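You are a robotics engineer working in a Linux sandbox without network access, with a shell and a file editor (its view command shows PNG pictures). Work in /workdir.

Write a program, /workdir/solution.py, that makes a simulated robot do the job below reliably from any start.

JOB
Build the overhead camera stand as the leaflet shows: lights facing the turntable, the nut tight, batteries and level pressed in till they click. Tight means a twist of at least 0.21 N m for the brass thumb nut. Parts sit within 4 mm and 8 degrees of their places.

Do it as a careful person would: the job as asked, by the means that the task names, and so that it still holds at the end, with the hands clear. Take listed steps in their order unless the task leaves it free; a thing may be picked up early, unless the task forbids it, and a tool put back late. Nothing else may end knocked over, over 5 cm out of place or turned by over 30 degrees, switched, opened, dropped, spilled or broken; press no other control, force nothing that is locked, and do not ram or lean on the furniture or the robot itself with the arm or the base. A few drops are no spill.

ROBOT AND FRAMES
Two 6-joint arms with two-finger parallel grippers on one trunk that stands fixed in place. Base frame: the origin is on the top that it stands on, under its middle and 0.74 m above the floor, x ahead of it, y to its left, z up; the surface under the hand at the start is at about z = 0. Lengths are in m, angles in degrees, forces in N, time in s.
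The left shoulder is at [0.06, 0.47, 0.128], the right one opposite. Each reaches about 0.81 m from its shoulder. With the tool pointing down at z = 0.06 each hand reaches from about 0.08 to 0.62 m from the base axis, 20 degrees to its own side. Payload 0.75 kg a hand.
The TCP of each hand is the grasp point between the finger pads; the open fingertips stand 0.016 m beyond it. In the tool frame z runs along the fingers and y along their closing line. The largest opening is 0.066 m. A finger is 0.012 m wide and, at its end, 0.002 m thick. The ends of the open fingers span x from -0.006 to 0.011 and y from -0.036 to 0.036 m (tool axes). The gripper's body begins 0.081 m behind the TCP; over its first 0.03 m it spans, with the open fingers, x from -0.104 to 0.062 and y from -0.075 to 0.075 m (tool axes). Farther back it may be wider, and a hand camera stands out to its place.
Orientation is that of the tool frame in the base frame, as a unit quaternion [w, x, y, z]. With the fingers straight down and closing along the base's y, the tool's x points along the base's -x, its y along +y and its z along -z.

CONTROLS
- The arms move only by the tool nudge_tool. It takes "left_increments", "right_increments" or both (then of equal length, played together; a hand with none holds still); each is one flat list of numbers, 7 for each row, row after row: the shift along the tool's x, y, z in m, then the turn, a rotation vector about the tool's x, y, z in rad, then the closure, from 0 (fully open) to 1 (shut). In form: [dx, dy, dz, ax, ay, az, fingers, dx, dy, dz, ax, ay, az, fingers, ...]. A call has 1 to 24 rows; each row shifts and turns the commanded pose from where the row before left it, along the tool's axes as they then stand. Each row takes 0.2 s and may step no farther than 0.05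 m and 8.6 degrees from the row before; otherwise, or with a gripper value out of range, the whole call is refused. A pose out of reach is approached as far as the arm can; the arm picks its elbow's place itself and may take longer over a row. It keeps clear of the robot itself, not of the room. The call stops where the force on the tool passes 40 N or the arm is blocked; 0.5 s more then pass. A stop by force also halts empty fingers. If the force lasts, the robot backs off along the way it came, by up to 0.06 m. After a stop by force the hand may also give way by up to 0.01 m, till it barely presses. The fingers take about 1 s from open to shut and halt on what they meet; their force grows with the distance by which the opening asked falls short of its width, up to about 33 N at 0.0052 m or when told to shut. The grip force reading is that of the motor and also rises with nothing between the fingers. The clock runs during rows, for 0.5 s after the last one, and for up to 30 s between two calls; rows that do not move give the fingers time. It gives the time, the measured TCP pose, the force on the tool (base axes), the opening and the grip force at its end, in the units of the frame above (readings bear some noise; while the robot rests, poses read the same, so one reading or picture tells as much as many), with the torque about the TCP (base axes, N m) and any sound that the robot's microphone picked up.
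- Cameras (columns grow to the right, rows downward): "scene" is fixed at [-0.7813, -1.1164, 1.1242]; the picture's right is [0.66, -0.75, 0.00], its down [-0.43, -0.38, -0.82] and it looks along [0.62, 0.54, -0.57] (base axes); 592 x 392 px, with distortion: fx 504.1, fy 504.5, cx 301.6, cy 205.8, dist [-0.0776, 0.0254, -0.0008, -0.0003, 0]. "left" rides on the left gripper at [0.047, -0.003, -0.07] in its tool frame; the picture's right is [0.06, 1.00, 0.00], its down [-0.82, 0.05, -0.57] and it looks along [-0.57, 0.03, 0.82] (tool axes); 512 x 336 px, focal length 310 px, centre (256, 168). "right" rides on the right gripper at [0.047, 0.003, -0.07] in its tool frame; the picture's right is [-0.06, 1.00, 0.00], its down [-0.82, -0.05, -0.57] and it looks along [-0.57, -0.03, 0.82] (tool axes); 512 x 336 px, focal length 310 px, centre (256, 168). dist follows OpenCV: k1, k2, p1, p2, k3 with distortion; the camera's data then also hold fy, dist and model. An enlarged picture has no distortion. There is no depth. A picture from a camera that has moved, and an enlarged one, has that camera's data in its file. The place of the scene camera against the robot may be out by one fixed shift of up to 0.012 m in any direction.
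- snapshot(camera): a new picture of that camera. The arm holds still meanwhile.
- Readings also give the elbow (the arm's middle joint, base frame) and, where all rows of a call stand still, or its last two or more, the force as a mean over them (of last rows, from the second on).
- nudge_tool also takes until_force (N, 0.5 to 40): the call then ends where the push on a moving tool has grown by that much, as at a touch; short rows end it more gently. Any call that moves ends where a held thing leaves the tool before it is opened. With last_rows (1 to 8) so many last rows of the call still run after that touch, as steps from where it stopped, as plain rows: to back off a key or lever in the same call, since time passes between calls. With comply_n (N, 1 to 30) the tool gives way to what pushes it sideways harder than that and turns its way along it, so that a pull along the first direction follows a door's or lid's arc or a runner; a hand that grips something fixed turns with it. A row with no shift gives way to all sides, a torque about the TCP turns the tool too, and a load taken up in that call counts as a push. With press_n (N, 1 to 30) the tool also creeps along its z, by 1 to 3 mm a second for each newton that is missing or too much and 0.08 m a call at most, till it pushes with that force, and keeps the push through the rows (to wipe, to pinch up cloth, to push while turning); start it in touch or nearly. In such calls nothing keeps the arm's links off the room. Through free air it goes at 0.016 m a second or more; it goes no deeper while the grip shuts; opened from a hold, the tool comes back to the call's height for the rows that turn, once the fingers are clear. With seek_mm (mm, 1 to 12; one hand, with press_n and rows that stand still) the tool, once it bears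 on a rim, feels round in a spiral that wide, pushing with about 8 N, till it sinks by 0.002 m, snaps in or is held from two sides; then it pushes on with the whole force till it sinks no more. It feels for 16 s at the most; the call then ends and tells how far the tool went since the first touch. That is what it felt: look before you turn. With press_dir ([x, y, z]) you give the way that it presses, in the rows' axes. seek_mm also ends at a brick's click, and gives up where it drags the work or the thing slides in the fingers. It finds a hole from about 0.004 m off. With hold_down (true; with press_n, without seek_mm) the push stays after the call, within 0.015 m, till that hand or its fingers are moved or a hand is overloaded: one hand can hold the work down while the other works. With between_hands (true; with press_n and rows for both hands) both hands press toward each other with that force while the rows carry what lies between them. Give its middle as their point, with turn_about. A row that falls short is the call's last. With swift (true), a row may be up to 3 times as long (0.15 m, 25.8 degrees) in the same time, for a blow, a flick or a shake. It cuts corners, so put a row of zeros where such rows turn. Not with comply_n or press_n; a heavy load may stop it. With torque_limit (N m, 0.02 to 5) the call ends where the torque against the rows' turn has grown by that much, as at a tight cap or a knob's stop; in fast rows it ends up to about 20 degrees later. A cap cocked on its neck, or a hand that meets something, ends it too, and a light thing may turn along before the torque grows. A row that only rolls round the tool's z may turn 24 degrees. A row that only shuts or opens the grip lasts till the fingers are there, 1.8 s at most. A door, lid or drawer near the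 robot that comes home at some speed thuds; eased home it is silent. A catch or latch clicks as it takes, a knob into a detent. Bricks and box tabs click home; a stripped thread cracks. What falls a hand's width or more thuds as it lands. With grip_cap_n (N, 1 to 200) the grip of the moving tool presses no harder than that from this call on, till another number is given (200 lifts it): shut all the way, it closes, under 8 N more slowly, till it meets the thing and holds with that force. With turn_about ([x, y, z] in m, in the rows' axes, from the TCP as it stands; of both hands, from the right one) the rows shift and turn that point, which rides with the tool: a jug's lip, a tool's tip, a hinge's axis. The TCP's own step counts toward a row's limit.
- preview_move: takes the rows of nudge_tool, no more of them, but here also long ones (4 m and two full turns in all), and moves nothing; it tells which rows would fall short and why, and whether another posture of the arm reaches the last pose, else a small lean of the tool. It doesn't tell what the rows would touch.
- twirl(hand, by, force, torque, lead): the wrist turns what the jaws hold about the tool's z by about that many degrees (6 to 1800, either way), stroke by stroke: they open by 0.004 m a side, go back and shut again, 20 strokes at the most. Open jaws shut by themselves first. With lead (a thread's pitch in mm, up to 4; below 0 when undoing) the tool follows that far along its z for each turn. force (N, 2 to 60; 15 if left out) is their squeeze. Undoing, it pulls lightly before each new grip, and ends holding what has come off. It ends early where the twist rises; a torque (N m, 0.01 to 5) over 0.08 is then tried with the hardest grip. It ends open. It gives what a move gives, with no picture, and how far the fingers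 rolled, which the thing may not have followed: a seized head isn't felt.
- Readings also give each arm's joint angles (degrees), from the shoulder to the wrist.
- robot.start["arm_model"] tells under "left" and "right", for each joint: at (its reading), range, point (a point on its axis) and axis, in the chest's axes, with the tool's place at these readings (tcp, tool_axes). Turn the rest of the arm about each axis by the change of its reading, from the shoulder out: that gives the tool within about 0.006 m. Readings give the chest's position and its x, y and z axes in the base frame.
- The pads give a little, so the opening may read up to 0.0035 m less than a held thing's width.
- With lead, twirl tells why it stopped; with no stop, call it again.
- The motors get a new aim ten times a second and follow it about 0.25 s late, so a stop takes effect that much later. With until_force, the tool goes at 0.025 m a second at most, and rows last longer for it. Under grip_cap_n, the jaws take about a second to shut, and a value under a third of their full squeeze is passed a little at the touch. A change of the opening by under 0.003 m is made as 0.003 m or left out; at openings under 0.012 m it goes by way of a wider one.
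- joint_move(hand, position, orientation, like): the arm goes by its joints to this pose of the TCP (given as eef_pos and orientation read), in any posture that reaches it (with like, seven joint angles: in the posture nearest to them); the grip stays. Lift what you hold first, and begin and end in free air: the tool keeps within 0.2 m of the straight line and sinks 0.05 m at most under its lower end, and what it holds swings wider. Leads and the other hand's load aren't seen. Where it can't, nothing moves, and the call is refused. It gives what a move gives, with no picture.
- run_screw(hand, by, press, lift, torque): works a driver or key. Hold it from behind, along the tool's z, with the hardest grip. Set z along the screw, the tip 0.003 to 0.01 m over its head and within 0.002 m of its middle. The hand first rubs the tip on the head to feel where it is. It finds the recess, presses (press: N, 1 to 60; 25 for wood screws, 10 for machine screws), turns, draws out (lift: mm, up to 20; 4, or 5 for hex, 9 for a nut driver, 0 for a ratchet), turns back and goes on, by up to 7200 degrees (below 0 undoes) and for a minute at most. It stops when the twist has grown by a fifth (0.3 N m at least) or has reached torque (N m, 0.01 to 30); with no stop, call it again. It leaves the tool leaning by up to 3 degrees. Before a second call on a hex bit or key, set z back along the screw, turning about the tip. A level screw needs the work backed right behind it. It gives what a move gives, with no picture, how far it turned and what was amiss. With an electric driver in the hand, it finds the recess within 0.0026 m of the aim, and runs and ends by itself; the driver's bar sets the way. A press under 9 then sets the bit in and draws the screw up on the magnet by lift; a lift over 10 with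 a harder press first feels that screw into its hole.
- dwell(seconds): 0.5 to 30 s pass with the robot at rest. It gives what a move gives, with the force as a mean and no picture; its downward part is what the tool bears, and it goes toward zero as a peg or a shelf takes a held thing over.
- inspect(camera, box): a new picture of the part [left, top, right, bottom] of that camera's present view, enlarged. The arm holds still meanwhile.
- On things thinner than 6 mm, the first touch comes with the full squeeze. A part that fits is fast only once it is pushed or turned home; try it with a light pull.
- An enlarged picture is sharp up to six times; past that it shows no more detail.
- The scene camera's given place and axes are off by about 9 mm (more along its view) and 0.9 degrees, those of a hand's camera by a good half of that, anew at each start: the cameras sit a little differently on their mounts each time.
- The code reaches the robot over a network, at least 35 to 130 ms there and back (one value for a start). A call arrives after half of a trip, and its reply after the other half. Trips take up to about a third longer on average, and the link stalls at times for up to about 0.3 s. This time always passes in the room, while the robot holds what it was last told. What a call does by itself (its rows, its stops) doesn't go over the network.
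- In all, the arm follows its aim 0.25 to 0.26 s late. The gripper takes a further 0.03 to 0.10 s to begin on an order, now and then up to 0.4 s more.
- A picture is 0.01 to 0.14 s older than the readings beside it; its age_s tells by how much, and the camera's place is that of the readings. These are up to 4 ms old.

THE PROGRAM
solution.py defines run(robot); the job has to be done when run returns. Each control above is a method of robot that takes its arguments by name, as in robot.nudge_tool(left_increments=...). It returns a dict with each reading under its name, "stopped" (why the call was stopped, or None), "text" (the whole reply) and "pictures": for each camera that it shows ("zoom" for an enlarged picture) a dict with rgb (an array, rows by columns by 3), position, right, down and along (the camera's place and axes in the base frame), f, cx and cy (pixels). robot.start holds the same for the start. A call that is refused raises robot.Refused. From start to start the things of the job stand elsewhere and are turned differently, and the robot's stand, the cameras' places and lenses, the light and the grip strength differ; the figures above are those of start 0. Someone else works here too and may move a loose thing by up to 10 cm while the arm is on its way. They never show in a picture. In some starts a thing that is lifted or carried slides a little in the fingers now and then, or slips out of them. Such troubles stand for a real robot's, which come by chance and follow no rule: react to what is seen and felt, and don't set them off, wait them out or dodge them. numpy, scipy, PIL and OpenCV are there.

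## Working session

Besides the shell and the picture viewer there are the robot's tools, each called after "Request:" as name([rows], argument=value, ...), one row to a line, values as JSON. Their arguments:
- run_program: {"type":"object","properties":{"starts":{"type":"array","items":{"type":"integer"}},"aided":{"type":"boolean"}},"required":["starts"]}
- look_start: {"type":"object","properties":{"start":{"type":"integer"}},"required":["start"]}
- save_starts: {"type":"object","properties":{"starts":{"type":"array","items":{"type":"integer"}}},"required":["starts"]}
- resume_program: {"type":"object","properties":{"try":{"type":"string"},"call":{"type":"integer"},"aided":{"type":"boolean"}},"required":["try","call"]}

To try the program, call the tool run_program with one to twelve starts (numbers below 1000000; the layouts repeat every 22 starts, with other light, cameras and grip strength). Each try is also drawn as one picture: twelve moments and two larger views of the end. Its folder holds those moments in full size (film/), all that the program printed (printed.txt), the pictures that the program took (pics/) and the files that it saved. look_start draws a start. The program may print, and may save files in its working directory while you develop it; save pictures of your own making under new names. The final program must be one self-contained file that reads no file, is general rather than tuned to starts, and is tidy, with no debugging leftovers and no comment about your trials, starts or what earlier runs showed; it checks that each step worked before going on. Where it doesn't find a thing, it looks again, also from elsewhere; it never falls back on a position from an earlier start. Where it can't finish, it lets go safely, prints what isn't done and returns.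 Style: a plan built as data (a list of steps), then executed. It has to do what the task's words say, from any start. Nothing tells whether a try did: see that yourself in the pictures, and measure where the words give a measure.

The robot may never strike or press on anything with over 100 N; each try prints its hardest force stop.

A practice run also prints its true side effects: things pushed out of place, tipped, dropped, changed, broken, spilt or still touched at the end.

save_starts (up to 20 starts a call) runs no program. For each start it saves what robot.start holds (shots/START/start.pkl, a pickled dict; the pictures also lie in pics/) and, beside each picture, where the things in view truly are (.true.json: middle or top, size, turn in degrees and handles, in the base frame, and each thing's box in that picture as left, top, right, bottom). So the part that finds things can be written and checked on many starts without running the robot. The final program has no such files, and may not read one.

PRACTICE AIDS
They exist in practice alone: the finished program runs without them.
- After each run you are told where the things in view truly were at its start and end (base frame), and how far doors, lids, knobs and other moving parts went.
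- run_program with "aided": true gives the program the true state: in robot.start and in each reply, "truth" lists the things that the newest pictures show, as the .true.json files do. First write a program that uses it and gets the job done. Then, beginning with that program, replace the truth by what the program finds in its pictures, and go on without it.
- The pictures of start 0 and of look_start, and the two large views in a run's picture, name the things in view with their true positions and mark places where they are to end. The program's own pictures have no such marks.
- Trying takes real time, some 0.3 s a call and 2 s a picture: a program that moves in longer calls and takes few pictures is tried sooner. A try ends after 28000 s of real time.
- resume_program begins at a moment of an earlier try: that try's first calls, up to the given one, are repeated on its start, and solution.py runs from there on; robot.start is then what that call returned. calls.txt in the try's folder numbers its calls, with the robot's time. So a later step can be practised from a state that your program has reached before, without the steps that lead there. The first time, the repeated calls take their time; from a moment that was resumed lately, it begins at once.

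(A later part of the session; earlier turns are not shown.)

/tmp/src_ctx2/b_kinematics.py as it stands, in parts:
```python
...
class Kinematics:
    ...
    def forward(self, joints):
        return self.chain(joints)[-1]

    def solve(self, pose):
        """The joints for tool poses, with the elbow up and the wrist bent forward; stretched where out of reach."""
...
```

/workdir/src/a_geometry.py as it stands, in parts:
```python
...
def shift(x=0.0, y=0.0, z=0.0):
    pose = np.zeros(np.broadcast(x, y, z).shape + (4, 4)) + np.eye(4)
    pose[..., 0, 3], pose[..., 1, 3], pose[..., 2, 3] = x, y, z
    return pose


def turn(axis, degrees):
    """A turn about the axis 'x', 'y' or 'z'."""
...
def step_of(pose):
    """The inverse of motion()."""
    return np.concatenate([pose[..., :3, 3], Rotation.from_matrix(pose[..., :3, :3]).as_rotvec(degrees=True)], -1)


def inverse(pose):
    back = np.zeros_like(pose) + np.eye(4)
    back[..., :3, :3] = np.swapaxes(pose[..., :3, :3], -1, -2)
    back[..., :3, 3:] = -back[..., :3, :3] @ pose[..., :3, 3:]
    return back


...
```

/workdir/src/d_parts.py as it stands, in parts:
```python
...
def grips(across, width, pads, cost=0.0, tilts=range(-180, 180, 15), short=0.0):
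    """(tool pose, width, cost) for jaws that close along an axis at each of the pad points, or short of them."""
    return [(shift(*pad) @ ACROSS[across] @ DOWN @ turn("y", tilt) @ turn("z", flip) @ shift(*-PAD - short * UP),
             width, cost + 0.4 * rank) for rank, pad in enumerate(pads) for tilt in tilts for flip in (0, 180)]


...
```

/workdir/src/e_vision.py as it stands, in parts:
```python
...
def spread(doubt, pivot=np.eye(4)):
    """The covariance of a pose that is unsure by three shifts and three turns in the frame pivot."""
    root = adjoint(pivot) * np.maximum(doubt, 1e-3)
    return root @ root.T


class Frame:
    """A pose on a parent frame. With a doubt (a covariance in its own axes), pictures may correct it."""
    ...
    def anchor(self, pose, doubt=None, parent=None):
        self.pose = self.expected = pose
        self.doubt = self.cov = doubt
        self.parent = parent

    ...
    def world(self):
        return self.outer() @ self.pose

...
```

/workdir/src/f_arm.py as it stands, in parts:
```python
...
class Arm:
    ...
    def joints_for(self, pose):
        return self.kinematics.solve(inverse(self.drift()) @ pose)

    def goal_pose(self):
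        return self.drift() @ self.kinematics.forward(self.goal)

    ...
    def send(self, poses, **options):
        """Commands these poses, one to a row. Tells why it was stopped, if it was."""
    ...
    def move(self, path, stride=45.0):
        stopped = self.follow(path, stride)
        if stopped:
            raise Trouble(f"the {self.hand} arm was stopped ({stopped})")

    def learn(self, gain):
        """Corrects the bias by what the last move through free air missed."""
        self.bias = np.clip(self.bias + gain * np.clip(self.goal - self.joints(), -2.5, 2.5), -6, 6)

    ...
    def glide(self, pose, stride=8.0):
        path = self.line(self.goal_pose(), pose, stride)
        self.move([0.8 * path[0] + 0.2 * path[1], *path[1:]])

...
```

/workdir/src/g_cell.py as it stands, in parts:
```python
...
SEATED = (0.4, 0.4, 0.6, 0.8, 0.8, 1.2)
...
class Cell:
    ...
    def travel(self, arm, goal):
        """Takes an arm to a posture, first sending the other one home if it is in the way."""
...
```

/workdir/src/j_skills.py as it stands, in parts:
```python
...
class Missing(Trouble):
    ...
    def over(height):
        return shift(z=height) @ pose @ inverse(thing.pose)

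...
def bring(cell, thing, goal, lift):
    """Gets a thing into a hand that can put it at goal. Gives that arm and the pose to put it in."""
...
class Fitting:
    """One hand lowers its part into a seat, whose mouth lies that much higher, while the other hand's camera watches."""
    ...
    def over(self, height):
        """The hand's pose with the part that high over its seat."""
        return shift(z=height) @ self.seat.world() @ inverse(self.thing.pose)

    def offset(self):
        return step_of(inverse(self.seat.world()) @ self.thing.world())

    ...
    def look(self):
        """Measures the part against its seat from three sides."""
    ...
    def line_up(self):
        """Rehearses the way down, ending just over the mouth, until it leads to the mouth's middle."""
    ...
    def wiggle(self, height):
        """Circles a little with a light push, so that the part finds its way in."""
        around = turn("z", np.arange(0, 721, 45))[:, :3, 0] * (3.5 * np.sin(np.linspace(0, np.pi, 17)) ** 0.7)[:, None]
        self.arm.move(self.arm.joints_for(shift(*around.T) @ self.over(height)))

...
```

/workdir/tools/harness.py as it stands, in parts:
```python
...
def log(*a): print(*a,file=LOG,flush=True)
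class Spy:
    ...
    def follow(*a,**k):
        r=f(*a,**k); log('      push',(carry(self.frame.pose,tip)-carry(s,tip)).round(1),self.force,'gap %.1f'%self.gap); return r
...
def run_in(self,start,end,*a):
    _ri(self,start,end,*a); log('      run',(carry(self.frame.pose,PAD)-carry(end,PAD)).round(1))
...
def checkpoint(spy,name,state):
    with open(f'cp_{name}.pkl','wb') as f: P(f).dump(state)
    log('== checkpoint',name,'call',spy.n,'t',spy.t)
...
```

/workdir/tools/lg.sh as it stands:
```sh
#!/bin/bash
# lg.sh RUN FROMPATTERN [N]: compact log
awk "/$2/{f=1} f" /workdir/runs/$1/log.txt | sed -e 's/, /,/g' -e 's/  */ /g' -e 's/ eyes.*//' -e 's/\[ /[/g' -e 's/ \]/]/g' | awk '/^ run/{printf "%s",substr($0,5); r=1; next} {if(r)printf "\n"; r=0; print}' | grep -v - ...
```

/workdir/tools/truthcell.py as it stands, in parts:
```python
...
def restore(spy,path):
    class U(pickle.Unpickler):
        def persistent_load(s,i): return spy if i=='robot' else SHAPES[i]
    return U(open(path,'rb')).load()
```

Request:
run_program(starts=[3,10], aided=true)

```text
start 3: the program ran to its end; ended at 383 s after 179 calls; force stops 0; side effects: rig camera is still touched; picture: runs/018_start3/film.png
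truly, at the start (base frame, m): stand base middle [0.258, -0.057, 0.031], turned 19.0 degrees; turntable middle [0.179, -0.339, 0.014], turned -14.0 degrees; camera column middle [0.278, 0.339, 0.1], turned -95.0 degrees; camera arm middle [0.338, 0.17, 0.009], turned -86.0 degrees; small camera middle [0.311, -0.509, 0.025], turned 61.0 degrees; light post middle [0.223, 0.344, 0.046], turned -95.0 degrees; panel light middle [0.354, 0.427, 0.025], turned -85.0 degrees; daylight diffuser middle [0.308, -0.404, 0.038], turned -92.0 degrees; light post middle [0.332, 0.334, 0.046], turned -95.0 degrees; panel light middle [0.573, 0.234, 0.025], turned 0.0 degrees; daylight diffuser middle [0.352, -0.406, 0.038], turned -92.0 degrees; white bounce card middle [0.396, -0.407, 0.049], turned -92.0 degrees; black bounce card middle [0.439, -0.409, 0.049], turned -92.0 degrees; brass thumb nut middle [0.349, -0.288, 0.008], turned 166.0 degrees; bubble level middle [0.533, -0.307, 0.008], turned 126.0 degrees; light battery middle [0.473, 0.142, 0.007], turned -178.0 degrees
truly, at the end (base frame, m): stand base middle [0.258, -0.057, 0.031], turned 19.0 degrees; turntable middle [0.179, -0.339, 0.014], turned -14.0 degrees; camera column middle [0.233, 0.015, 0.105], turned -161.0 degrees; camera arm middle [0.252, -0.04, 0.176], turned 19.0 degrees; small camera middle [0.268, -0.085, 0.223], turned -160.0 degrees; light post middle [0.223, 0.344, 0.046], turned -95.0 degrees; panel light middle [0.354, 0.427, 0.025], turned -85.0 degrees; daylight diffuser middle [0.308, -0.404, 0.038], turned -92.0 degrees; light post middle [0.332, 0.334, 0.046], turned -95.0 degrees; panel light middle [0.573, 0.234, 0.025], turned 0.0 degrees; daylight diffuser middle [0.352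, -0.406, 0.038], turned -92.0 degrees; white bounce card middle [0.396, -0.407, 0.049], turned -92.0 degrees; black bounce card middle [0.439, -0.409, 0.049], turned -92.0 degrees; brass thumb nut middle [0.349, -0.288, 0.008], turned 166.0 degrees; bubble level middle [0.533, -0.307, 0.008], turned 126.0 degrees; light battery middle [0.091, 0.24, 0.007], turned 58.0 degrees

start 10: the program ran to its end; ended at 481 s after 227 calls; force stops 0; side effects: rig camera is still touched; picture: runs/018_start10/film.png
truly, at the start (base frame, m): stand base middle [0.351, -0.029, 0.031], turned -94.0 degrees; turntable middle [0.334, -0.282, 0.014], turned -67.0 degrees; camera column middle [0.201, 0.333, 0.1], turned -76.0 degrees; camera arm middle [0.232, 0.198, 0.009], turned 102.0 degrees; small camera middle [0.493, -0.339, 0.025], turned -172.0 degrees; light post middle [0.147, 0.32, 0.046], turned -76.0 degrees; panel light middle [0.404, 0.356, 0.025], turned 41.0 degrees; daylight diffuser middle [0.258, -0.431, 0.038], turned -97.0 degrees; light post middle [0.254, 0.346, 0.046], turned -76.0 degrees; panel light middle [0.408, 0.222, 0.025], turned 125.0 degrees; daylight diffuser middle [0.302, -0.436, 0.038], turned -97.0 degrees; white bounce card middle [0.346, -0.441, 0.049], turned -97.0 degrees; black bounce card middle [0.389, -0.446, 0.049], turned -97.0 degrees; brass thumb nut middle [0.469, -0.243, 0.008], turned 30.0 degrees; bubble level middle [0.05, -0.23, 0.008], turned -94.0 degrees; light battery middle [0.233, 0.494, 0.007], turned -15.0 degrees
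truly, at the end (base frame, m): stand base middle [0.351, -0.029, 0.031], turned -94.0 degrees; turntable middle [0.334, -0.282, 0.014], turned -67.0 degrees; camera column middle [0.427, -0.035, 0.105], turned 176.0 degrees; camera arm middle [0.369, -0.031, 0.176], turned -94.0 degrees; small camera middle [0.322, -0.028, 0.222], turned -94.0 degrees; light post middle [0.147, 0.32, 0.046], turned -76.0 degrees; panel light middle [0.404, 0.356, 0.025], turned 41.0 degrees; daylight diffuser middle [0.258, -0.431, 0.038], turned -97.0 degrees; light post middle [0.254, 0.346, 0.046], turned -76.0 degrees; panel light middle [0.408, 0.222, 0.025], turned 125.0 degrees; daylight diffuser middle [0.302, -0.436, 0.038], turned -97.0 degrees; white bounce card middle [0.346, -0.441, 0.049], turned -97.0 degrees; black bounce card middle [0.389, -0.446, 0.049], turned -97.0 degrees; brass thumb nut middle [0.469, -0.243, 0.008], turned 30.0 degrees; bubble level middle [0.05, -0.23, 0.008], turned -94.0 degrees; light battery middle [0.233, 0.494, 0.007], turned -15.0 degrees
```

```bash
cd /workdir; tools/lg.sh 018_start3 "cal" 110; echo; tools/lg.sh 018_start10 "cal" 110
```

```text
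cal [array([0.9 , 0.68,-0.22,-3.72,-2.08,-4.53]),array([-0.07, 0.28,-0.1 , 0.76,-3.07, 0.37])] [10.81 -0.93 -1.71 0. 0. 0.14]
== checkpoint cal call 72 t 144.8
## column 144.8
 take camera column left to seat tilt 15 pad [0. 0. 142.] call 72
 see 1 0.6s column 0.88/525 d[-0.6,-0.1,-0.1,-0.0,1.1,-0.1] block 0.98/178 d[4.4,1.4,-0.0,-0.0,-0.0,-0.1]
 [-0.5 -1. -0.5]
 see 2 0.6s column 0.85/609 d[-0.6,-0.0,-0.1,0.0,0.4,0.1] block 0.98/182 d[-0.4,0.1,-0.0,-0.0,-0.0,0.1]
 [0.5 0.4 -0.1]
 took gap 19.5
== checkpoint column_near call 81 t 162.4
 [-0.8 -0.5 -7.4] [-0.5 -1.6 0.7] [0.2 0.3 -0.2]
 see 3 1.9s column 0.77/1802 d[-2.0,2.1,1.2,0.7,0.8,-0.2] base 0.93/2664 d[-0.6,0.1,-0.0,-0.0,-0.0,-0.0]
 look call 89 off [-0.1 0. 60.1 0.7 1. 0.] F [2.1,-4.8,-0.9] gap 19.5
 [0.1 0.1 -1.1] [-0.2 0. 2.5] [0.6 -0.6 -0.2] [-0. -0.4 -0.6]
 [-0.2 0.9 1.2]
 see 4 2.1s column 0.83/2089 d[-0.9,-0.8,-0.4,-0.2,-0.0,-0.0] base 0.91/3525 d[0.5,-0.0,0.0,0.0,0.0,-0.0]
 look call 98 off [0.2 -0.2 43.9 -0.1 0.4 -0.1] F [1.5,-5.8,-2.3] gap 19.5
 wiggle call 101 off [1. 0. 27.9 -0. 0.1 0.4] F [1.7,-6.4,0.4] gap 19.5
 lower call 105 off [0.1 0.1 0.3 -0. 0.4 -0.2] F [-1.0,-0.2,0.6] gap 19.5
 see 5 2.2s column 0.79/1761 d[-0.0,0.4,-1.6,0.3,-0.0,1.3] base 0.89/3545 d[-0.2,-0.0,-0.0,-0.0,-0.0,-0.0]
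 look call 111 off [-0. 0.4 -1.5 0.3 -0. 1.3] F [1.3,-0.9,-1.7] gap 31.6
 SEATED True
== checkpoint column call 111 t 221.2
## arm 221.2
 take camera arm left to seat tilt 15 pad [-0. 31. 8.] call 111
 see 6 0.5s arm 0.88/1092 d[2.0,-5.2,-0.2,0.2,0.0,0.6]
 [2.4 1.9 3.7] [0.5 0.7 0.]
 see 7 0.6s arm 0.90/1502 d[0.0,0.3,0.0,0.0,0.1,-0.1]
 [1.9 -0.3 -0.8] [-0.3 -0.4 0.2]
 took gap 29.3
== checkpoint arm_near call 125 t 256.5
 [-2.6 -2.1 -7.4] [-0.9 0.3 -2.1]
 see 8 3.3s column 0.81/1090 d[-0.1,0.3,-0.4,-0.0,-0.0,2.0] arm 0.83/4078 d[0.5,-1.2,2.3,-2.2,0.1,0.4] base 0.94/1203 d[-0.0,-0.1,-0.0,0.0,0.0,0.1]
 look call 133 off [0. -2.8 36.4 -1.9 0.2 -1.3] F [1.9,-3.5,0.6] gap 29.3
 [3. 1. 0.8] [0.4 -0.3 -1.]
 see 9 3.4s column 0.80/1064 d[0.2,-0.3,0.3,-0.1,-0.0,-1.2] arm 0.83/4281 d[-0.0,0.2,0.0,-0.1,0.1,0.0] base 0.94/1656 d[0.3,0.1,0.0,0.0,0.0,-0.0]
 look call 139 off [0.3 -0.2 31.3 -0.4 0.2 1.4] F [1.6,-6.2,0.9] gap 29.3
 [-0.7 -0. -0.1] [-0.6 1. 0.4] [-0.2 -0.8 -0.4] [1.9 -0.5 -0.] [-0. 0.5 0.7]
 [-1.3 -0.6 0.3]
 see 10 3.6s column 0.85/1071 d[0.0,0.5,-0.1,0.3,-0.1,0.5] arm 0.84/4280 d[0.0,0.0,0.0,-0.1,-0.0,0.1] base 0.93/1724 d[-0.0,-0.1,-0.0,-0.0,-0.0,-0.0]
 look call 149 off [1.7 -0.4 20.8 0.3 -0.3 -0.7] F [3.2,-4.6,1.1] gap 29.3
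 wiggle call 152 off [0.2 -0.4 5.6 0.3 0.1 -0.1] F [2.7,-6.4,0.6] gap 29.3
 lower call 153 off [0.5 -0.1 -0.4 0.4 0.2 -0.] F [2.1,-5.8,0.3] gap 29.3
 see 11 3.1s column 0.84/957 d[0.0,-0.1,-0.1,0.8,0.0,-0.4] arm 0.90/4005 d[0.0,-0.1,0.3,-3.8,-0.1,-0.9] base 0.92/1347 d[0.1,0.1,0.0,-0.0,0.0,0.0]
 look call 159 off [0. -0.1 0.3 -3.8 -0.1 -0.9] F [1.2,-1.3,-2.1] gap 41.3
 SEATED True
== checkpoint arm call 159 t 334.3
## camera 334.3
 take small camera right to seat tilt 15 pad [0. 0. 38.] call 159
 see 12 0.3s camera 0.93/1180 d[3.6,-5.9,-0.0,0.0,0.1,0.5]
 [1.1 0.1 -0.1]
 see 13 0.4s camera 0.93/1059 d[-0.2,0.4,-0.0,0.0,0.0,0.1]
 [2. -0.9 -0.3] [0.4 -1.1 -0.3]
 took gap 37.400000000000006
== checkpoint camera_near call 171 t 367.1
 [0.8 -2. -3.8] [-1.1 1. -0.2]
 see 14 3.5s column 0.73/219 d[-0.1,-0.5,0.8,-0.3,0.3,-0.9] arm 0.37/3867 d[0.1,-0.2,-1.8,1.1,0.1,0.4] base 0.89/742 d[-0.3,-0.5,-0.0,0.0,0.0,-0.1] camera 0.71/3003 d[0.9,0.6,1.2,0.8,-0.3,-0.1]
Traceback (most recent call last):
core.Missing: the camera arm is not where it was


cal [array([-0.46,-0.55, 0.27, 1.95,-0.14, 3.11]),array([-0.34,-0.24,-0.21, 0.71, 1.51,-0.22])] [1.76 -3.05 0.74 0. 0. -0.2]
== checkpoint cal call 72 t 145.2
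## column 145.2
 take camera column left to seat tilt 45 pad [0. 0. 142.] call 72
 see 1 0.8s column 0.83/542 d[0.4,0.2,-0.3,-0.1,0.2,0.5] block 0.95/531 d[0.2,0.5,-0.0,0.1,-0.2,0.4] post 0.62/79 d[-0.1,-0.0,-0.0,0.1,-0.2,0.2]
 [0.1 -0.9 -0.2]
 see 2 1.0s column 0.84/611 d[0.3,-0.0,-0.2,-0.0,0.0,0.0] block 0.96/559 d[-0.4,0.1,0.0,0.0,-0.0,0.0] post 0.59/87 d[0.3,0.1,-0.0,-0.3,0.9,-0.2]
 [0.5 -1.8 -0.8] [-0.1 1.3 -0.2]
 took gap 19.599999999999998
== checkpoint column_near call 84 t 177.0
 [-0.6 -1.8 -9.] [-0.3 0.8 -7.1] [1.6 1.6 4.5] [-0.5 0.1 -3.4]
 see 3 2.0s base 0.91/2679 d[-0.1,0.3,0.0,0.0,-0.0,-0.1] column 0.85/1728 d[-0.5,-1.9,-0.0,-0.9,0.4,-0.5]
 look call 93 off [-1.2 -5.1 56.8 -1.4 0.6 -0.8] F [5.0,-4.5,-1.2] gap 19.6
 [1.1 0.3 -0.6] [-0.8 -0.7 0.] [1.9 1.1 0.1] [-2.5 -1.5 0.3] [0.5 0.7 0.4]
 see 4 2.1s base 0.91/3157 d[-0.1,-0.1,-0.0,-0.0,0.0,-0.0] column 0.84/1756 d[-0.4,0.1,0.0,0.0,0.1,-0.1]
 look call 102 off [-1. -0.1 57.2 0.4 -0. 0.1] F [6.8,-6.4,0.1] gap 19.6
 [0.2 0.1 1.4] [0.7 0.5 -0.7]
 [-0.8 -0.1 3.3]
 wiggle call 106 off [1. -1.3 49.1 0.1 -0.3 -0.] F [2.1,-2.8,-0.5] gap 19.6
 see 5 2.1s base 0.90/3184 d[0.1,-0.1,0.0,-0.0,0.0,0.0] column 0.84/1685 d[0.3,1.2,0.4,0.5,-0.2,0.2]
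 look call 110 off [0.5 -0.3 48.5 0.4 -0.2 0.1] F [2.9,-3.3,-0.5] gap 19.6
 [0.6 2.3 1.1] [-1.7 -1.2 -3.] [1.1 -0.9 1.] [0.3 0.1 -1.]
 see 6 2.1s base 0.92/3109 d[0.1,-0.1,0.0,0.0,-0.0,0.1] column 0.84/1718 d[-0.3,-0.5,-0.7,-0.2,0.2,-0.0]
 look call 119 off [-1.3 -1.1 57.5 -0.2 0.3 0.2] F [5.1,-5.3,-0.9] gap 19.6
 [-0.2 -1. -0.5] [-0.6 1.6 -0.9] [-1.5 -1.6 4.6] [0.4 0.2 -1.3] [-0.9 -2.2 0.8]
 [1. 0.5 3.3]
 wiggle call 126 off [-1.4 -0.2 43.5 -0.1 0.3 0.3] F [7.3,-8.1,-0.3] gap 19.6
 see 7 2.2s base 0.92/3298 d[-0.1,0.3,0.0,-0.0,0.0,-0.1] column 0.84/1694 d[0.8,1.3,0.1,0.5,-0.4,0.1]
 look call 130 off [-0.2 -0.2 41.3 0.1 -0.3 0.6] F [6.0,-6.5,-1.3] gap 19.6
 wiggle call 132 off [-1.1 -0.1 39.9 0.1 -0.1 0.1] F [5.7,-5.5,0.3] gap 19.6
 wiggle call 134 off [-0.3 0.2 30.9 0.3 -0.1 0.3] F [5.2,-4.4,0.2] gap 19.6
 wiggle call 136 off [0.2 0.6 24.2 0.3 -0.2 0.] F [2.5,-3.5,-0.6] gap 19.6
 wiggle call 138 off [-0.9 -0.1 17. 0.4 -0. -0.] F [-1.2,0.6,-2.4] gap 19.6
 wiggle call 140 off [0.3 -0. 8.5 0.4 -0. -0.4] F [5.1,-3.7,0.1] gap 19.6
 lower call 141 off [0.6 0.5 2. 0.5 -0.2 -0.2] F [3.5,-3.5,-0.1] gap 19.6
 see 8 2.2s base 0.93/3370 d[-0.1,-0.2,-0.0,0.0,-0.0,0.0] column 0.86/1561 d[0.1,-0.1,-2.5,-0.1,0.2,-0.2]
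 look call 147 off [0.1 -0.1 -1.5 -0.1 0.2 -0.2] F [5.2,-5.7,0.3] gap 31.4
 SEATED True
== checkpoint column call 147 t 312.9
## arm 312.9
 take camera arm left to table tilt 0 pad [-0. 64. 8.] call 147
 see 9 0.5s arm 0.89/1388 d[0.8,-0.6,-0.0,0.0,-0.0,-0.0]
 [0.1 -2.4 4.8] [-0.3 1.2 0.2] [0.9 -1.8 0.8] [0. 0.2 0.6]
 see 10 0.5s arm 0.90/1681 d[-0.3,0.1,0.0,-0.0,0.0,-0.1]
 [0.8 -1.6 -0.1] [1.3 -0.5 -0.1]
 took gap 29.2
 see 11 0.6s arm 0.89/1547 d[0.7,0.4,0.7,0.3,-0.1,0.2]
 [1.2 -1.2 -3.3] [0.7 0.7 0.2]
 [-0.1 0.1 2.8]
 see 12 0.5s arm 0.89/1457 d[0.3,-0.2,0.0,-0.0,0.0,-0.0]
 take camera arm right to seat tilt 15 pad [0. 65. 8.] call 169
 see 13 0.6s arm 0.94/1697 d[0.1,0.1,-0.1,0.1,-0.0,-0.2]
 [0.4 -0.9 -1.3] [1.7 -0.5 0.5] [-0.1 0.2 -0.6]
 see 14 0.6s arm 0.91/1901 d[-0.3,-0.2,0.0,-0.0,-0.0,-0.2]
 [-0.6 0.2 0.7]
 took gap 29.2
== checkpoint arm_near call 182 t 391.4
 [-1.5 2.9 -8.6] [0.1 -0.7 -0.5]
 see 15 3.3s base 0.93/1301 d[0.4,-0.1,-0.0,0.0,0.0,0.1] column 0.85/860 d[-0.0,-0.0,-0.0,-0.0,0.2,-0.1] arm 0.88/3340 d[-0.6,-0.5,1.8,-0.3,0.0,-0.1]
 look call 190 off [-1.4 -0.5 35.3 -0.2 0.2 -0.] F [4.1,7.6,0.8] gap 29.2
 [0.1 1.3 -0.6] [0.1 -1.2 0.8] [-0. -0.2 0.1]
 [-0. 0.8 -0.1]
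 see 16 4.3s base 0.92/1108 d[0.1,0.1,-0.0,-0.0,0.0,0.0] column 0.82/882 d[-0.1,0.3,-0.4,0.1,-0.1,0.5] arm 0.88/3854 d[-0.0,-0.0,0.1,0.0,0.0,-0.0]
 look call 198 off [0.3 0.3 20.7 0.1 0. -0.5] F [5.2,8.6,1.3] gap 29.2
 lower call 201 off [-0.3 0. 0. -0.1 -0.1 -0.2] F [4.5,7.4,1.0] gap 29.2
 see 17 4.2s base 0.91/1208 d[-0.2,0.1,0.0,0.0,0.0,-0.0] column 0.77/853 d[0.1,-0.2,0.5,0.6,-0.2,-0.8] arm 0.91/3269 d[-0.6,0.3,-0.2,-4.1,-0.1,0.3]
 look call 207 off [-0.6 0.3 -0.2 -4.1 -0.1 0.3] F [-4.1,-5.8,-2.6] gap 41.1
 SEATED True
== checkpoint arm call 207 t 436.1
## camera 436.1
 take small camera right to seat tilt 15 pad [0. 0. 38.] call 207
 see 18 0.4s camera 0.96/1079 d[2.3,-0.2,0.0,0.0,0.1,-0.7]
 [2. 0.4 4.7] [-0.3 -1.7 1.5] [1. -0.9 -0.1] [0.4 0.5 1.5]
 see 19 0.6s camera 0.94/950 d[-0.0,0.2,-0.0,0.0,-0.0,-0.0]
 [-0.4 -0.4 -0.7]
 took gap 37.400000000000006
== checkpoint camera_near call 220 t 468.1
 [-0.9 0.1 -7.1] [1. 0.7 -1.2]
 see 20 4.6s arm 0.36/3529 d[-0.6,-0.1,-0.9,1.0,1.4,-0.3] base 0.94/847 d[-0.2,0.4,-0.0,-0.0,-0.0,-0.1] column 0.66/225 d[0.1,-0.2,-0.5,0.2,0.1,0.4] camera 0.74/2896 d[-1.0,0.0,1.1,-0.5,0.4,-0.1]
Traceback (most recent call last):
core.Missing: the camera arm is not where it was
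```

```bash
cd /workdir; export OMP_NUM_THREADS=1; sed -i 's/^SEATED = .*/SEATED = (0.5, 0.5, 0.6, 2.0, 2.0, 2.0)/' src/g_cell.py
cat > solution.py <<'E'
import sys; sys.path.insert(0,'/workdir/tools')
from harness import *
import traceback
def extra(r): return '|'.join(l for l in r['text'].split('\n') if not any(l.startswith(p) for p in('left_','right_','right j','left j','chest')))[:500]
def run(robot):
    spy=Spy(robot,159); cell,done=restore(spy,'/workdir/runs/018_start3/cp_arm.pkl')
    try:
        a=done['arm']; a.anchor(a.pose@turn('x',-3.8),spread(SEATED),a.parent)
        NUT.grips,NUT.widths,NUT.grip_costs=map(np.array,zip(*grips("y", 27, [(0, 0, 10.5)],tilts=[0])))
        step=PLAN[13]; on=done['column']; goal=on.world()@shift(z=173.5)
        th=[t for t in cell.things if t.kind is NUT][0]
        arm,pose=core.bring(cell,th,goal,step.mouth+30)
        seat=Frame(inverse(on.world())@pose,parent=on)
        f=Fitting(cell,arm,seat,13.5)
        cell.travel(arm,arm.kinematics.solve(f.over(step.mouth+30)))
        f.line_up(); checkpoint(spy,'nut_over',(cell,done,f))
        def show(tag): log(tag,f.offset(),arm.force,arm.torque,'gap %.1f'%arm.gap,arm.motors[5].round(0),extra(spy.last))
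        arm.run_in(f.over(35.5),f.over(13)); show(13)
        for h in range(11,-3,-2):
            arm.glide(f.over(h)); show(h)
            if f.offset()[2]>h+4: break
        f.look(); checkpoint(spy,'nut_on',(cell,done,f))
        g=arm.goal_pose(); S=seat.world()
        for a in range(10,181,10):
            arm.glide(S@turn('z',-a)@inverse(S)@g); show(('turn',a))
        f.look()
    except Exception: log(traceback.format_exc())
E
```

```text
(no output)
```

Request:
resume_program(try="018_start3", call=159, aided=true)

```text
start 3: the program ran to its end; ended at 462 s after 57 calls; force stops 0; side effects: rig nut is still touched; picture: runs/019_start3/film.png
truly, at the start (base frame, m): stand base middle [0.258, -0.057, 0.031], turned 19.0 degrees; turntable middle [0.179, -0.339, 0.014], turned -14.0 degrees; camera column middle [0.278, 0.339, 0.1], turned -95.0 degrees; camera arm middle [0.338, 0.17, 0.009], turned -86.0 degrees; small camera middle [0.311, -0.509, 0.025], turned 61.0 degrees; light post middle [0.223, 0.344, 0.046], turned -95.0 degrees; panel light middle [0.354, 0.427, 0.025], turned -85.0 degrees; daylight diffuser middle [0.308, -0.404, 0.038], turned -92.0 degrees; light post middle [0.332, 0.334, 0.046], turned -95.0 degrees; panel light middle [0.573, 0.234, 0.025], turned 0.0 degrees; daylight diffuser middle [0.352, -0.406, 0.038], turned -92.0 degrees; white bounce card middle [0.396, -0.407, 0.049], turned -92.0 degrees; black bounce card middle [0.439, -0.409, 0.049], turned -92.0 degrees; brass thumb nut middle [0.349, -0.288, 0.008], turned 166.0 degrees; bubble level middle [0.533, -0.307, 0.008], turned 126.0 degrees; light battery middle [0.473, 0.142, 0.007], turned -178.0 degrees
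truly, at the end (base frame, m): stand base middle [0.258, -0.057, 0.031], turned 19.0 degrees; turntable middle [0.179, -0.339, 0.014], turned -14.0 degrees; camera column middle [0.233, 0.015, 0.105], turned -161.0 degrees; camera arm middle [0.251, -0.04, 0.176], turned 19.0 degrees; small camera middle [0.311, -0.509, 0.025], turned 61.0 degrees; light post middle [0.223, 0.344, 0.046], turned -95.0 degrees; panel light middle [0.354, 0.427, 0.025], turned -85.0 degrees; light post middle [0.332, 0.334, 0.046], turned -95.0 degrees; panel light middle [0.573, 0.234, 0.025], turned 0.0 degrees; daylight diffuser middle [0.352, -0.406, 0.038], turned -92.0 degrees; white bounce card middle [0.396, -0.407, 0.049], turned -92.0 degrees; black bounce card middle [0.439, -0.409, 0.049], turned -92.0 degrees; brass thumb nut middle [0.231, 0.016, 0.206], turned -105.0 degrees; bubble level middle [0.533, -0.307, 0.008], turned 126.0 degrees; light battery middle [0.473, 0.142, 0.007], turned -178.0 degrees; light battery middle [0.091, 0.24, 0.007], turned 58.0 degrees
```

```bash
cd /workdir; tools/lg.sh 019_start3 "take" 110
```

```text
 take brass thumb nut right to table tilt 0 pad [0. 0. 10.] call 159
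 see 1 0.3s nut 0.70/567 d[-5.8,-2.8,-0.0,-0.0,0.0,-1.7]
 [0.2 0.8 0.]
 see 2 0.3s nut 0.85/369 d[0.2,-0.0,-0.0,-0.1,0.0,-2.0]
 [0.6 0.1 -0.5]
 took gap 26.9
 see 3 0.4s nut 0.81/416 d[-0.7,-0.1,0.3,-0.1,0.6,-1.2]
 [-0.6 -1.7 -3.4] [-0.3 0.4 -1.6]
 [0.2 -0.4 -0.3]
 see 4 0.3s nut 0.87/579 d[-0.2,-0.2,-0.1,-0.0,0.1,-7.1]
 take brass thumb nut left to seat tilt 0 pad [0. 0. 10.] call 176
 see 5 0.3s nut 0.89/579 d[0.4,0.4,-0.0,0.0,0.1,-2.5]
 [0.5 0.8 1.5]
 see 6 0.3s nut 0.90/372 d[0.4,0.1,-0.0,0.0,0.0,-0.5]
 [-0.5 -0.2 1.4]
 took gap 26.5
 [-0.4 -1.5 -6.] [1.5 0. 0.8] [-2. -0.2 -0.4] [-0.8 0.3 -0.5]
 see 7 2.5s arm 0.91/2547 d[-0.1,-0.2,-0.0,0.1,0.4,-1.6] base 0.92/481 d[-0.4,0.1,-0.0,0.0,0.0,-0.2] column 0.81/700 d[-0.1,-0.5,0.0,-0.3,0.1,1.0] nut 0.70/1052 d[-0.6,-0.4,1.3,-0.1,0.9,0.6]
 look call 198 off [0.8 -1.6 23.6 -0.5 0.9 -0.3] F [3.0,-7.8,2.1] gap 26.5
 [2.9 1.3 -0.4] [0.8 -0.7 -0.1] [0.3 -0.5 0.1]
 see 8 2.5s arm 0.93/2089 d[-0.2,0.0,0.0,0.2,-0.0,-0.1] base 0.90/445 d[0.4,-0.2,-0.0,0.0,-0.0,0.1] column 0.86/791 d[0.2,-0.2,-0.2,0.0,-0.2,0.1] nut 0.73/1068 d[0.1,-0.0,-0.3,-0.1,0.2,0.1]
 look call 206 off [0.4 -0.1 20.9 0.1 -0.1 0.] F [2.1,-2.8,-0.4] gap 26.5
 [0.1 -0. -0.1]
== checkpoint nut_over call 207 t 445.7
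 [-0.5 1.2 1.]
13 [1.27 -0.73 13.96 0.21 0.13 -0.02] [3.6 -9. 4.5] [0.05 0.03 0.06] gap 26.5 -147.0 t: 448.2
11 [1.03 -0.82 13.97 0.19 0.5 -0.01] [3.6 -7.7 4.7] [0.05 0.04 0.] gap 26.5 -147.0 t: 449.3
9 [1.01 -0.79 13.96 0.29 0.54 -0.02] [3.5 -8.5 4.7] [0.06 0.03 0.04] gap 26.5 -147.0 t: 450.3
 see 9 2.6s arm 0.92/2435 d[0.1,-0.1,0.3,0.1,-0.3,-0.4] base 0.93/638 d[-0.0,0.5,0.0,-0.0,0.0,-0.1] column 0.87/696 d[-0.3,0.3,0.5,0.3,0.1,0.3] nut 0.69/1055 d[-0.3,0.1,0.6,0.2,-0.0,0.8]
 look call 214 off [1.6 -0.9 14.2 0.5 0.9 0.3] F [2.8,-6.3,3.2] gap 26.5
== checkpoint nut_on call 214 t 456.1
('turn',10) [2.38 -0.52 14.23 0.38 0.8 -9.21] [0.3 -0.3 -0.1] [-0.03 -0.02 0.11] gap 26.5 -157.0 t: 460.6
('turn',20) [3.42 -0.48 14.41 0.33 0.64 -19.31] [0.3 3.2 -2.3] [-0.01 0. 0.06] gap 26.5 -167.0 t: 462.0
Traceback (most recent call last):
core.Trouble: the left arm can't reach there
```

View /workdir/runs/019_start3/see009.jpg

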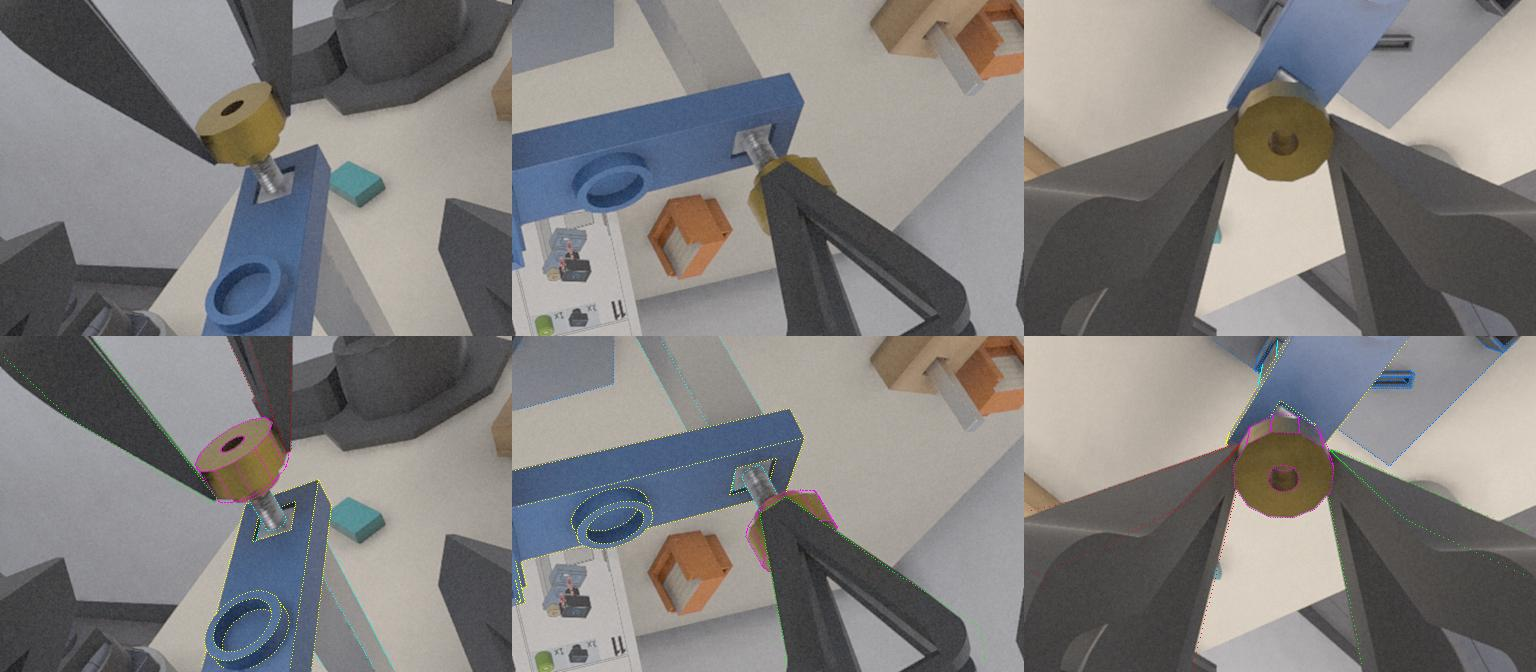

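```bash
cd /workdir; export OMP_NUM_THREADS=1; tail -3 runs/019_start3/calls.txt
cat > solution.py <<'E'
import sys; sys.path.insert(0,'/workdir/tools')
from harness import *
import traceback
def extra(r): return '|'.join(l for l in r['text'].split('\n') if not any(l.startswith(p) for p in('left_','right_','right j','left j','chest')))[:500]
def run(robot):
    spy=Spy(robot,207); cell,done,f=restore(spy,'/workdir/runs/019_start3/cp_nut_over.pkl'); arm=f.arm; seat=f.seat
    try:
        def show(tag): log(tag,f.offset().round(1),arm.force,arm.torque,'gap %.1f'%arm.gap,arm.motors[5].round(0),extra(spy.last))
        arm.glide(f.over(40)); seat.pose=seat.pose@turn('z',300)
        arm.move([arm.joints_for(f.over(40))]); arm.learn(.5); show('wound')
        f.line_up(); checkpoint(spy,'nut_over',(cell,done,f))
        arm.run_in(f.over(35.5),f.over(11)); show(11)
        for h in range(9,-3,-2):
            if f.offset()[2]>h+3.5: f.wiggle(h)
            else: arm.glide(f.over(h))
            show(h)
            if f.offset()[2]>h+6: break
        f.look(); checkpoint(spy,'nut_on',(cell,done,f))
        h=f.offset()[2]; S=seat.pose
        for a in range(20,301,20):
            seat.pose=S@turn('z',-a); arm.glide(f.over(h-4)); show(('turn',a))
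        f.look()
    except Exception: log(traceback.format_exc())
E
```

```text
214 456.4 s snapshot
215 460.6 s nudge_tool
216 462.0 s nudge_tool
```

Request:
resume_program(try="019_start3", call=207, aided=true)

```text
start 3: the program ran to its end; ended at 467 s after 9 calls; force stops 0; side effects: none; picture: runs/020_start3/film.png
truly, at the start (base frame, m): stand base middle [0.258, -0.057, 0.031], turned 19.0 degrees; turntable middle [0.179, -0.339, 0.014], turned -14.0 degrees; camera column middle [0.278, 0.339, 0.1], turned -95.0 degrees; camera arm middle [0.338, 0.17, 0.009], turned -86.0 degrees; small camera middle [0.311, -0.509, 0.025], turned 61.0 degrees; light post middle [0.223, 0.344, 0.046], turned -95.0 degrees; panel light middle [0.354, 0.427, 0.025], turned -85.0 degrees; daylight diffuser middle [0.308, -0.404, 0.038], turned -92.0 degrees; light post middle [0.332, 0.334, 0.046], turned -95.0 degrees; panel light middle [0.573, 0.234, 0.025], turned 0.0 degrees; daylight diffuser middle [0.352, -0.406, 0.038], turned -92.0 degrees; white bounce card middle [0.396, -0.407, 0.049], turned -92.0 degrees; black bounce card middle [0.439, -0.409, 0.049], turned -92.0 degrees; brass thumb nut middle [0.349, -0.288, 0.008], turned 166.0 degrees; bubble level middle [0.533, -0.307, 0.008], turned 126.0 degrees; light battery middle [0.473, 0.142, 0.007], turned -178.0 degrees
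truly, at the end (base frame, m): stand base middle [0.258, -0.057, 0.031], turned 19.0 degrees; turntable middle [0.179, -0.339, 0.014], turned -14.0 degrees; camera column middle [0.233, 0.015, 0.105], turned -161.0 degrees; camera arm middle [0.252, -0.04, 0.176], turned 19.0 degrees; small camera middle [0.311, -0.509, 0.025], turned 61.0 degrees; light post middle [0.223, 0.344, 0.046], turned -95.0 degrees; panel light middle [0.354, 0.427, 0.025], turned -85.0 degrees; daylight diffuser middle [0.308, -0.404, 0.038], turned -92.0 degrees; light post middle [0.332, 0.334, 0.046], turned -95.0 degrees; panel light middle [0.573, 0.234, 0.025], turned 0.0 degrees; daylight diffuser middle [0.352, -0.406, 0.038], turned -92.0 degrees; white bounce card middle [0.396, -0.407, 0.049], turned -92.0 degrees; black bounce card middle [0.439, -0.409, 0.049], turned -92.0 degrees; brass thumb nut middle [0.095, 0.06, 0.008], turned -138.0 degrees; bubble level middle [0.533, -0.307, 0.008], turned 126.0 degrees; light battery middle [0.473, 0.142, 0.007], turned -178.0 degrees
```

```bash
cd /workdir; tools/lg.sh 020_start3 "wound" 110
```

```text
wound [1. 1.8 27.7 0. -0.7 -0.] [-2.1 5.3 -2.1] [-0.08 0.04 -0.08] gap 0.0 153.0 t: 456.3
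 [-1.6 2.3 -12.] [-0.1 0.1 -1.3]
 see 1 2.7s nut 0.35/805 d[0.7,0.5,-3.7,0.9,-4.0,1.0] base 0.90/428 d[-0.4,0.3,0.0,-0.0,-0.0,-0.1] column 0.88/629 d[0.1,0.4,0.6,0.1,0.1,-0.5] arm 0.92/2388 d[0.0,-0.0,0.4,-0.4,-0.2,0.5]
Traceback (most recent call last):
core.Missing: the brass thumb nut is not where it was
```

```bash
cd /workdir; head -5 runs/020_start3/log.txt | cut -c1-400; tail -12 runs/020_start3/calls.txt; ls runs/020_start3/film
```

```text
wound [ 1.   1.8 27.7  0.  -0.7 -0. ] [-2.1  5.3 -2.1] [-0.08  0.04 -0.08] gap 0.0 153.0 t: 456.3
      run [ -1.6   2.3 -12. ]
      run [-0.1  0.1 -1.3]
   settle left 2 calls miss [-0.11  0.2  -1.26] ang 0.37 bias [ 0.01 -1.73 -2.97  0.11  1.62  0.04]
   see 1 2.7s nut 0.35/805 d[0.7, 0.5, -3.7, 0.9, -4.0, 1.0] base 0.90/428 d[-0.4, 0.3, 0.0, -0.0, -0.0, -0.1] column 0.88/629 d[0.1, 0.4, 0.6, 0.1, 0.1, -0.5] arm 0.92/2388 d[0.0, -0.0, 0.4, -0.4, -0.2, 0.5] eyes [[0.8, 0.1, -1.1, 0.1, -0.1, -0.0], [-0.5, -1.3, 0.2, 0.1, -0.5, -0.1], [-1.3, 0.3, -0.8, 0.2, 0.4, 0.0]]
205 441.1 s inspect
206 441.3 s snapshot
207 446.1 s nudge_tool
208 447.6 s nudge_tool
209 453.0 s nudge_tool
210 456.3 s nudge_tool
211 458.4 s nudge_tool
212 460.4 s nudge_tool
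213 460.6 s inspect
214 466.4 s nudge_tool
215 466.5 s inspect
216 466.6 s snapshot
00_334s.png
01_354s.png
02_354s.png
03_373s.png
04_392s.png
05_392s.png
06_414s.png
07_414s.png
08_440s.png
09_466s.png
10_466s.png
11_467s.png
```

```bash
cd /workdir; export OMP_NUM_THREADS=1; python3 - <<'E'
s=open('solution.py').read()
s=s.replace("""        arm.glide(f.over(40)); seat.pose=seat.pose@turn('z',300)
        arm.move([arm.joints_for(f.over(40))]); arm.learn(.5); show('wound')
""","""        show('start'); arm.glide(f.over(40)); show('wound0'); log(arm.bias,arm.goal,arm.kinematics.solve(arm.aim),arm.motors)
        for k in range(5):
            seat.pose=seat.pose@turn('z',60); arm.move([arm.joints_for(f.over(40))]); show('wound'); log(arm.goal,arm.kinematics.solve(arm.aim),arm.motors)
""")
open('solution.py','w').write(s)
E
```

```text
(no output)
```

Request:
resume_program(try="019_start3", call=207, aided=true)

```text
start 3: the program ran to its end; ended at 471 s after 13 calls; force stops 0; side effects: none; picture: runs/021_start3/film.png
truly, at the start (base frame, m): stand base middle [0.258, -0.057, 0.031], turned 19.0 degrees; turntable middle [0.179, -0.339, 0.014], turned -14.0 degrees; camera column middle [0.278, 0.339, 0.1], turned -95.0 degrees; camera arm middle [0.338, 0.17, 0.009], turned -86.0 degrees; small camera middle [0.311, -0.509, 0.025], turned 61.0 degrees; light post middle [0.223, 0.344, 0.046], turned -95.0 degrees; panel light middle [0.354, 0.427, 0.025], turned -85.0 degrees; daylight diffuser middle [0.308, -0.404, 0.038], turned -92.0 degrees; light post middle [0.332, 0.334, 0.046], turned -95.0 degrees; panel light middle [0.573, 0.234, 0.025], turned 0.0 degrees; daylight diffuser middle [0.352, -0.406, 0.038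], turned -92.0 degrees; white bounce card middle [0.396, -0.407, 0.049], turned -92.0 degrees; black bounce card middle [0.439, -0.409, 0.049], turned -92.0 degrees; brass thumb nut middle [0.349, -0.288, 0.008], turned 166.0 degrees; bubble level middle [0.533, -0.307, 0.008], turned 126.0 degrees; light battery middle [0.473, 0.142, 0.007], turned -178.0 degrees
truly, at the end (base frame, m): stand base middle [0.258, -0.057, 0.031], turned 19.0 degrees; turntable middle [0.179, -0.339, 0.014], turned -14.0 degrees; camera column middle [0.233, 0.015, 0.105], turned -161.0 degrees; camera arm middle [0.252, -0.04, 0.176], turned 19.0 degrees; small camera middle [0.311, -0.509, 0.025], turned 61.0 degrees; light post middle [0.223, 0.344, 0.046], turned -95.0 degrees; panel light middle [0.354, 0.427, 0.025], turned -85.0 degrees; daylight diffuser middle [0.308, -0.404, 0.038], turned -92.0 degrees; light post middle [0.332, 0.334, 0.046], turned -95.0 degrees; panel light middle [0.573, 0.234, 0.025], turned 0.0 degrees; daylight diffuser middle [0.352, -0.406, 0.038], turned -92.0 degrees; white bounce card middle [0.396, -0.407, 0.049], turned -92.0 degrees; black bounce card middle [0.439, -0.409, 0.049], turned -92.0 degrees; brass thumb nut middle [0.095, 0.06, 0.008], turned -138.0 degrees; bubble level middle [0.533, -0.307, 0.008], turned 126.0 degrees; light battery middle [0.473, 0.142, 0.007], turned -178.0 degrees
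```

```bash
cd /workdir; tools/lg.sh 021_start3 "." 110
```

```text
start [0.1 -0.1 17.4 0.3 0. -0.1] [4. -9.7 2.7] [0.04 0.06 0.02] gap 26.5 -147.0 t: 446.1
wound0 [3.1 -0.7 30. -0.3 0. -0.3] [-3.2 8.3 -4.1] [-0.08 0. -0.02] gap 0.0 -147.0 t: 447.6
[0.16 -2.21 0.58 0.12 -0.63 0.43] [67.96 30.66 42.31 0.67 108.41 -151.55] [67.34 28.28 42.56 4.33 110.01 -146.93] [67.29 28.37 47.26 4.1 107.52 -147.14]
wound [1.7 -2.8 30.5 -0.3 0.1 0.2] [-1.3 5.2 -2.7] [-0.04 -0.04 -0.06] gap 0.0 -87.0 t: 449.8
[67.98 30.55 42.51 1.03 107.38 -91.42] [67.37 27.86 43.32 5.05 108.67 -85.96] [67.33 28.63 46.73 4.65 107.03 -86.56]
wound [-1.1 -1.1 30. 0.3 0.3 0.4] [1.1 -0.2 1.2] [-0.06 0.01 -0.1] gap 0.0 -27.0 t: 452.3
[68.03 30.55 42.5 0.35 106.61 -31.58] [67.42 27.89 43.27 3.99 107.9 -26.12] [67.34 28.7 46.7 3.7 105.97 -26.55]
wound [-1.9 -0. 29.9 0.3 0. -0.2] [-3.8 8. -4.2] [-0.08 0.01 -0.07] gap 0.0 33.0 t: 454.5
[68.05 30.68 42.29 -0.69 106.87 28.14] [67.44 28.29 42.54 2.95 108.36 33.59] [67.39 28.89 46.42 2.77 106.33 32.71]
wound [-0.7 1.4 30.5 0.2 -0.5 0.1] [-2.2 8.5 -3.7] [-0.07 0. -0.03] gap 0.0 93.0 t: 456.8
[68.03 30.8 42.08 -1.06 107.9 87.99] [67.4 28.41 42.33 2.58 109.5 93.45] [67.42 29.1 45.93 2.2 107.55 92.88]
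wound [-0.7 2.5 29.9 0.1 -0.2 -0.1] [0.8 -0.5 0.] [0.03 0.03 -0.06] gap 0.0 153.0 t: 459.1
[67.98 30.79 42.1 -0.38 108.67 148.15] [67.32 28.39 42.38 3.66 110.27 153.61] [67.39 29.26 45.78 3.32 108.31 152.91]
 [-1.2 1.7 -12.3] [-2.6 3. -6.7] [-0.3 -0.1 -1.7]
 see 1 2.6s nut 0.38/867 d[-1.2,0.4,-4.9,-0.0,-5.0,0.1] base 0.90/434 d[-0.5,0.2,0.0,-0.0,-0.0,-0.2] column 0.89/578 d[0.0,0.5,0.4,0.0,0.2,-0.2] arm 0.92/2368 d[0.1,-0.1,0.3,-0.5,-0.3,0.4]
Traceback (most recent call last):
core.Missing: the brass thumb nut is not where it was
```

```bash
cd /workdir; export OMP_NUM_THREADS=1; cat > solution.py <<'E'
import sys; sys.path.insert(0,'/workdir/tools')
from harness import *
import traceback
def extra(r): return '|'.join(l for l in r['text'].split('\n') if not any(l.startswith(p) for p in('left_','right_','right j','left j','chest')))[:500]
def run(robot):
    spy=Spy(robot,207); cell,done,f=restore(spy,'/workdir/runs/019_start3/cp_nut_over.pkl'); arm=f.arm; seat=f.seat
    try:
        def show(tag): log(tag,f.offset().round(1),arm.force,'gap %.1f'%arm.gap,spy.last['left_gripper_force'],'lag',(arm.motors-arm.kinematics.solve(arm.aim)).round(1),step_of(inverse(arm.aim)@arm.kinematics.forward(arm.motors)).round(1),extra(spy.last))
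        show('start'); log(arm.closure)
        for k in range(3): arm.send([arm.aim]); show('still')
        for h in (20,23,26,30,35,40,40,40,35,30,25,30,35,40): arm.follow([arm.joints_for(f.over(h))]); show(h)
    except Exception: log(traceback.format_exc())
E
```

```text
(no output)
```

Request:
resume_program(try="019_start3", call=207, aided=true)

```text
start 3: the program ran to its end; ended at 460 s after 17 calls; force stops 0; side effects: none; picture: runs/022_start3/film.png
truly, at the start (base frame, m): stand base middle [0.258, -0.057, 0.031], turned 19.0 degrees; turntable middle [0.179, -0.339, 0.014], turned -14.0 degrees; camera column middle [0.278, 0.339, 0.1], turned -95.0 degrees; camera arm middle [0.338, 0.17, 0.009], turned -86.0 degrees; small camera middle [0.311, -0.509, 0.025], turned 61.0 degrees; light post middle [0.223, 0.344, 0.046], turned -95.0 degrees; panel light middle [0.354, 0.427, 0.025], turned -85.0 degrees; daylight diffuser middle [0.308, -0.404, 0.038], turned -92.0 degrees; light post middle [0.332, 0.334, 0.046], turned -95.0 degrees; panel light middle [0.573, 0.234, 0.025], turned 0.0 degrees; daylight diffuser middle [0.352, -0.406, 0.038], turned -92.0 degrees; white bounce card middle [0.396, -0.407, 0.049], turned -92.0 degrees; black bounce card middle [0.439, -0.409, 0.049], turned -92.0 degrees; brass thumb nut middle [0.349, -0.288, 0.008], turned 166.0 degrees; bubble level middle [0.533, -0.307, 0.008], turned 126.0 degrees; light battery middle [0.473, 0.142, 0.007], turned -178.0 degrees
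truly, at the end (base frame, m): stand base middle [0.258, -0.057, 0.031], turned 19.0 degrees; turntable middle [0.179, -0.339, 0.014], turned -14.0 degrees; camera column middle [0.233, 0.015, 0.105], turned -161.0 degrees; camera arm middle [0.252, -0.04, 0.176], turned 19.0 degrees; small camera middle [0.311, -0.509, 0.025], turned 61.0 degrees; light post middle [0.223, 0.344, 0.046], turned -95.0 degrees; panel light middle [0.354, 0.427, 0.025], turned -85.0 degrees; daylight diffuser middle [0.308, -0.404, 0.038], turned -92.0 degrees; light post middle [0.332, 0.334, 0.046], turned -95.0 degrees; panel light middle [0.573, 0.234, 0.025], turned 0.0 degrees; daylight diffuser middle [0.352, -0.406, 0.038], turned -92.0 degrees; white bounce card middle [0.396, -0.407, 0.049], turned -92.0 degrees; black bounce card middle [0.439, -0.409, 0.049], turned -92.0 degrees; brass thumb nut middle [0.095, 0.06, 0.008], turned -138.0 degrees; bubble level middle [0.533, -0.307, 0.008], turned 126.0 degrees; light battery middle [0.473, 0.142, 0.007], turned -178.0 degrees
```

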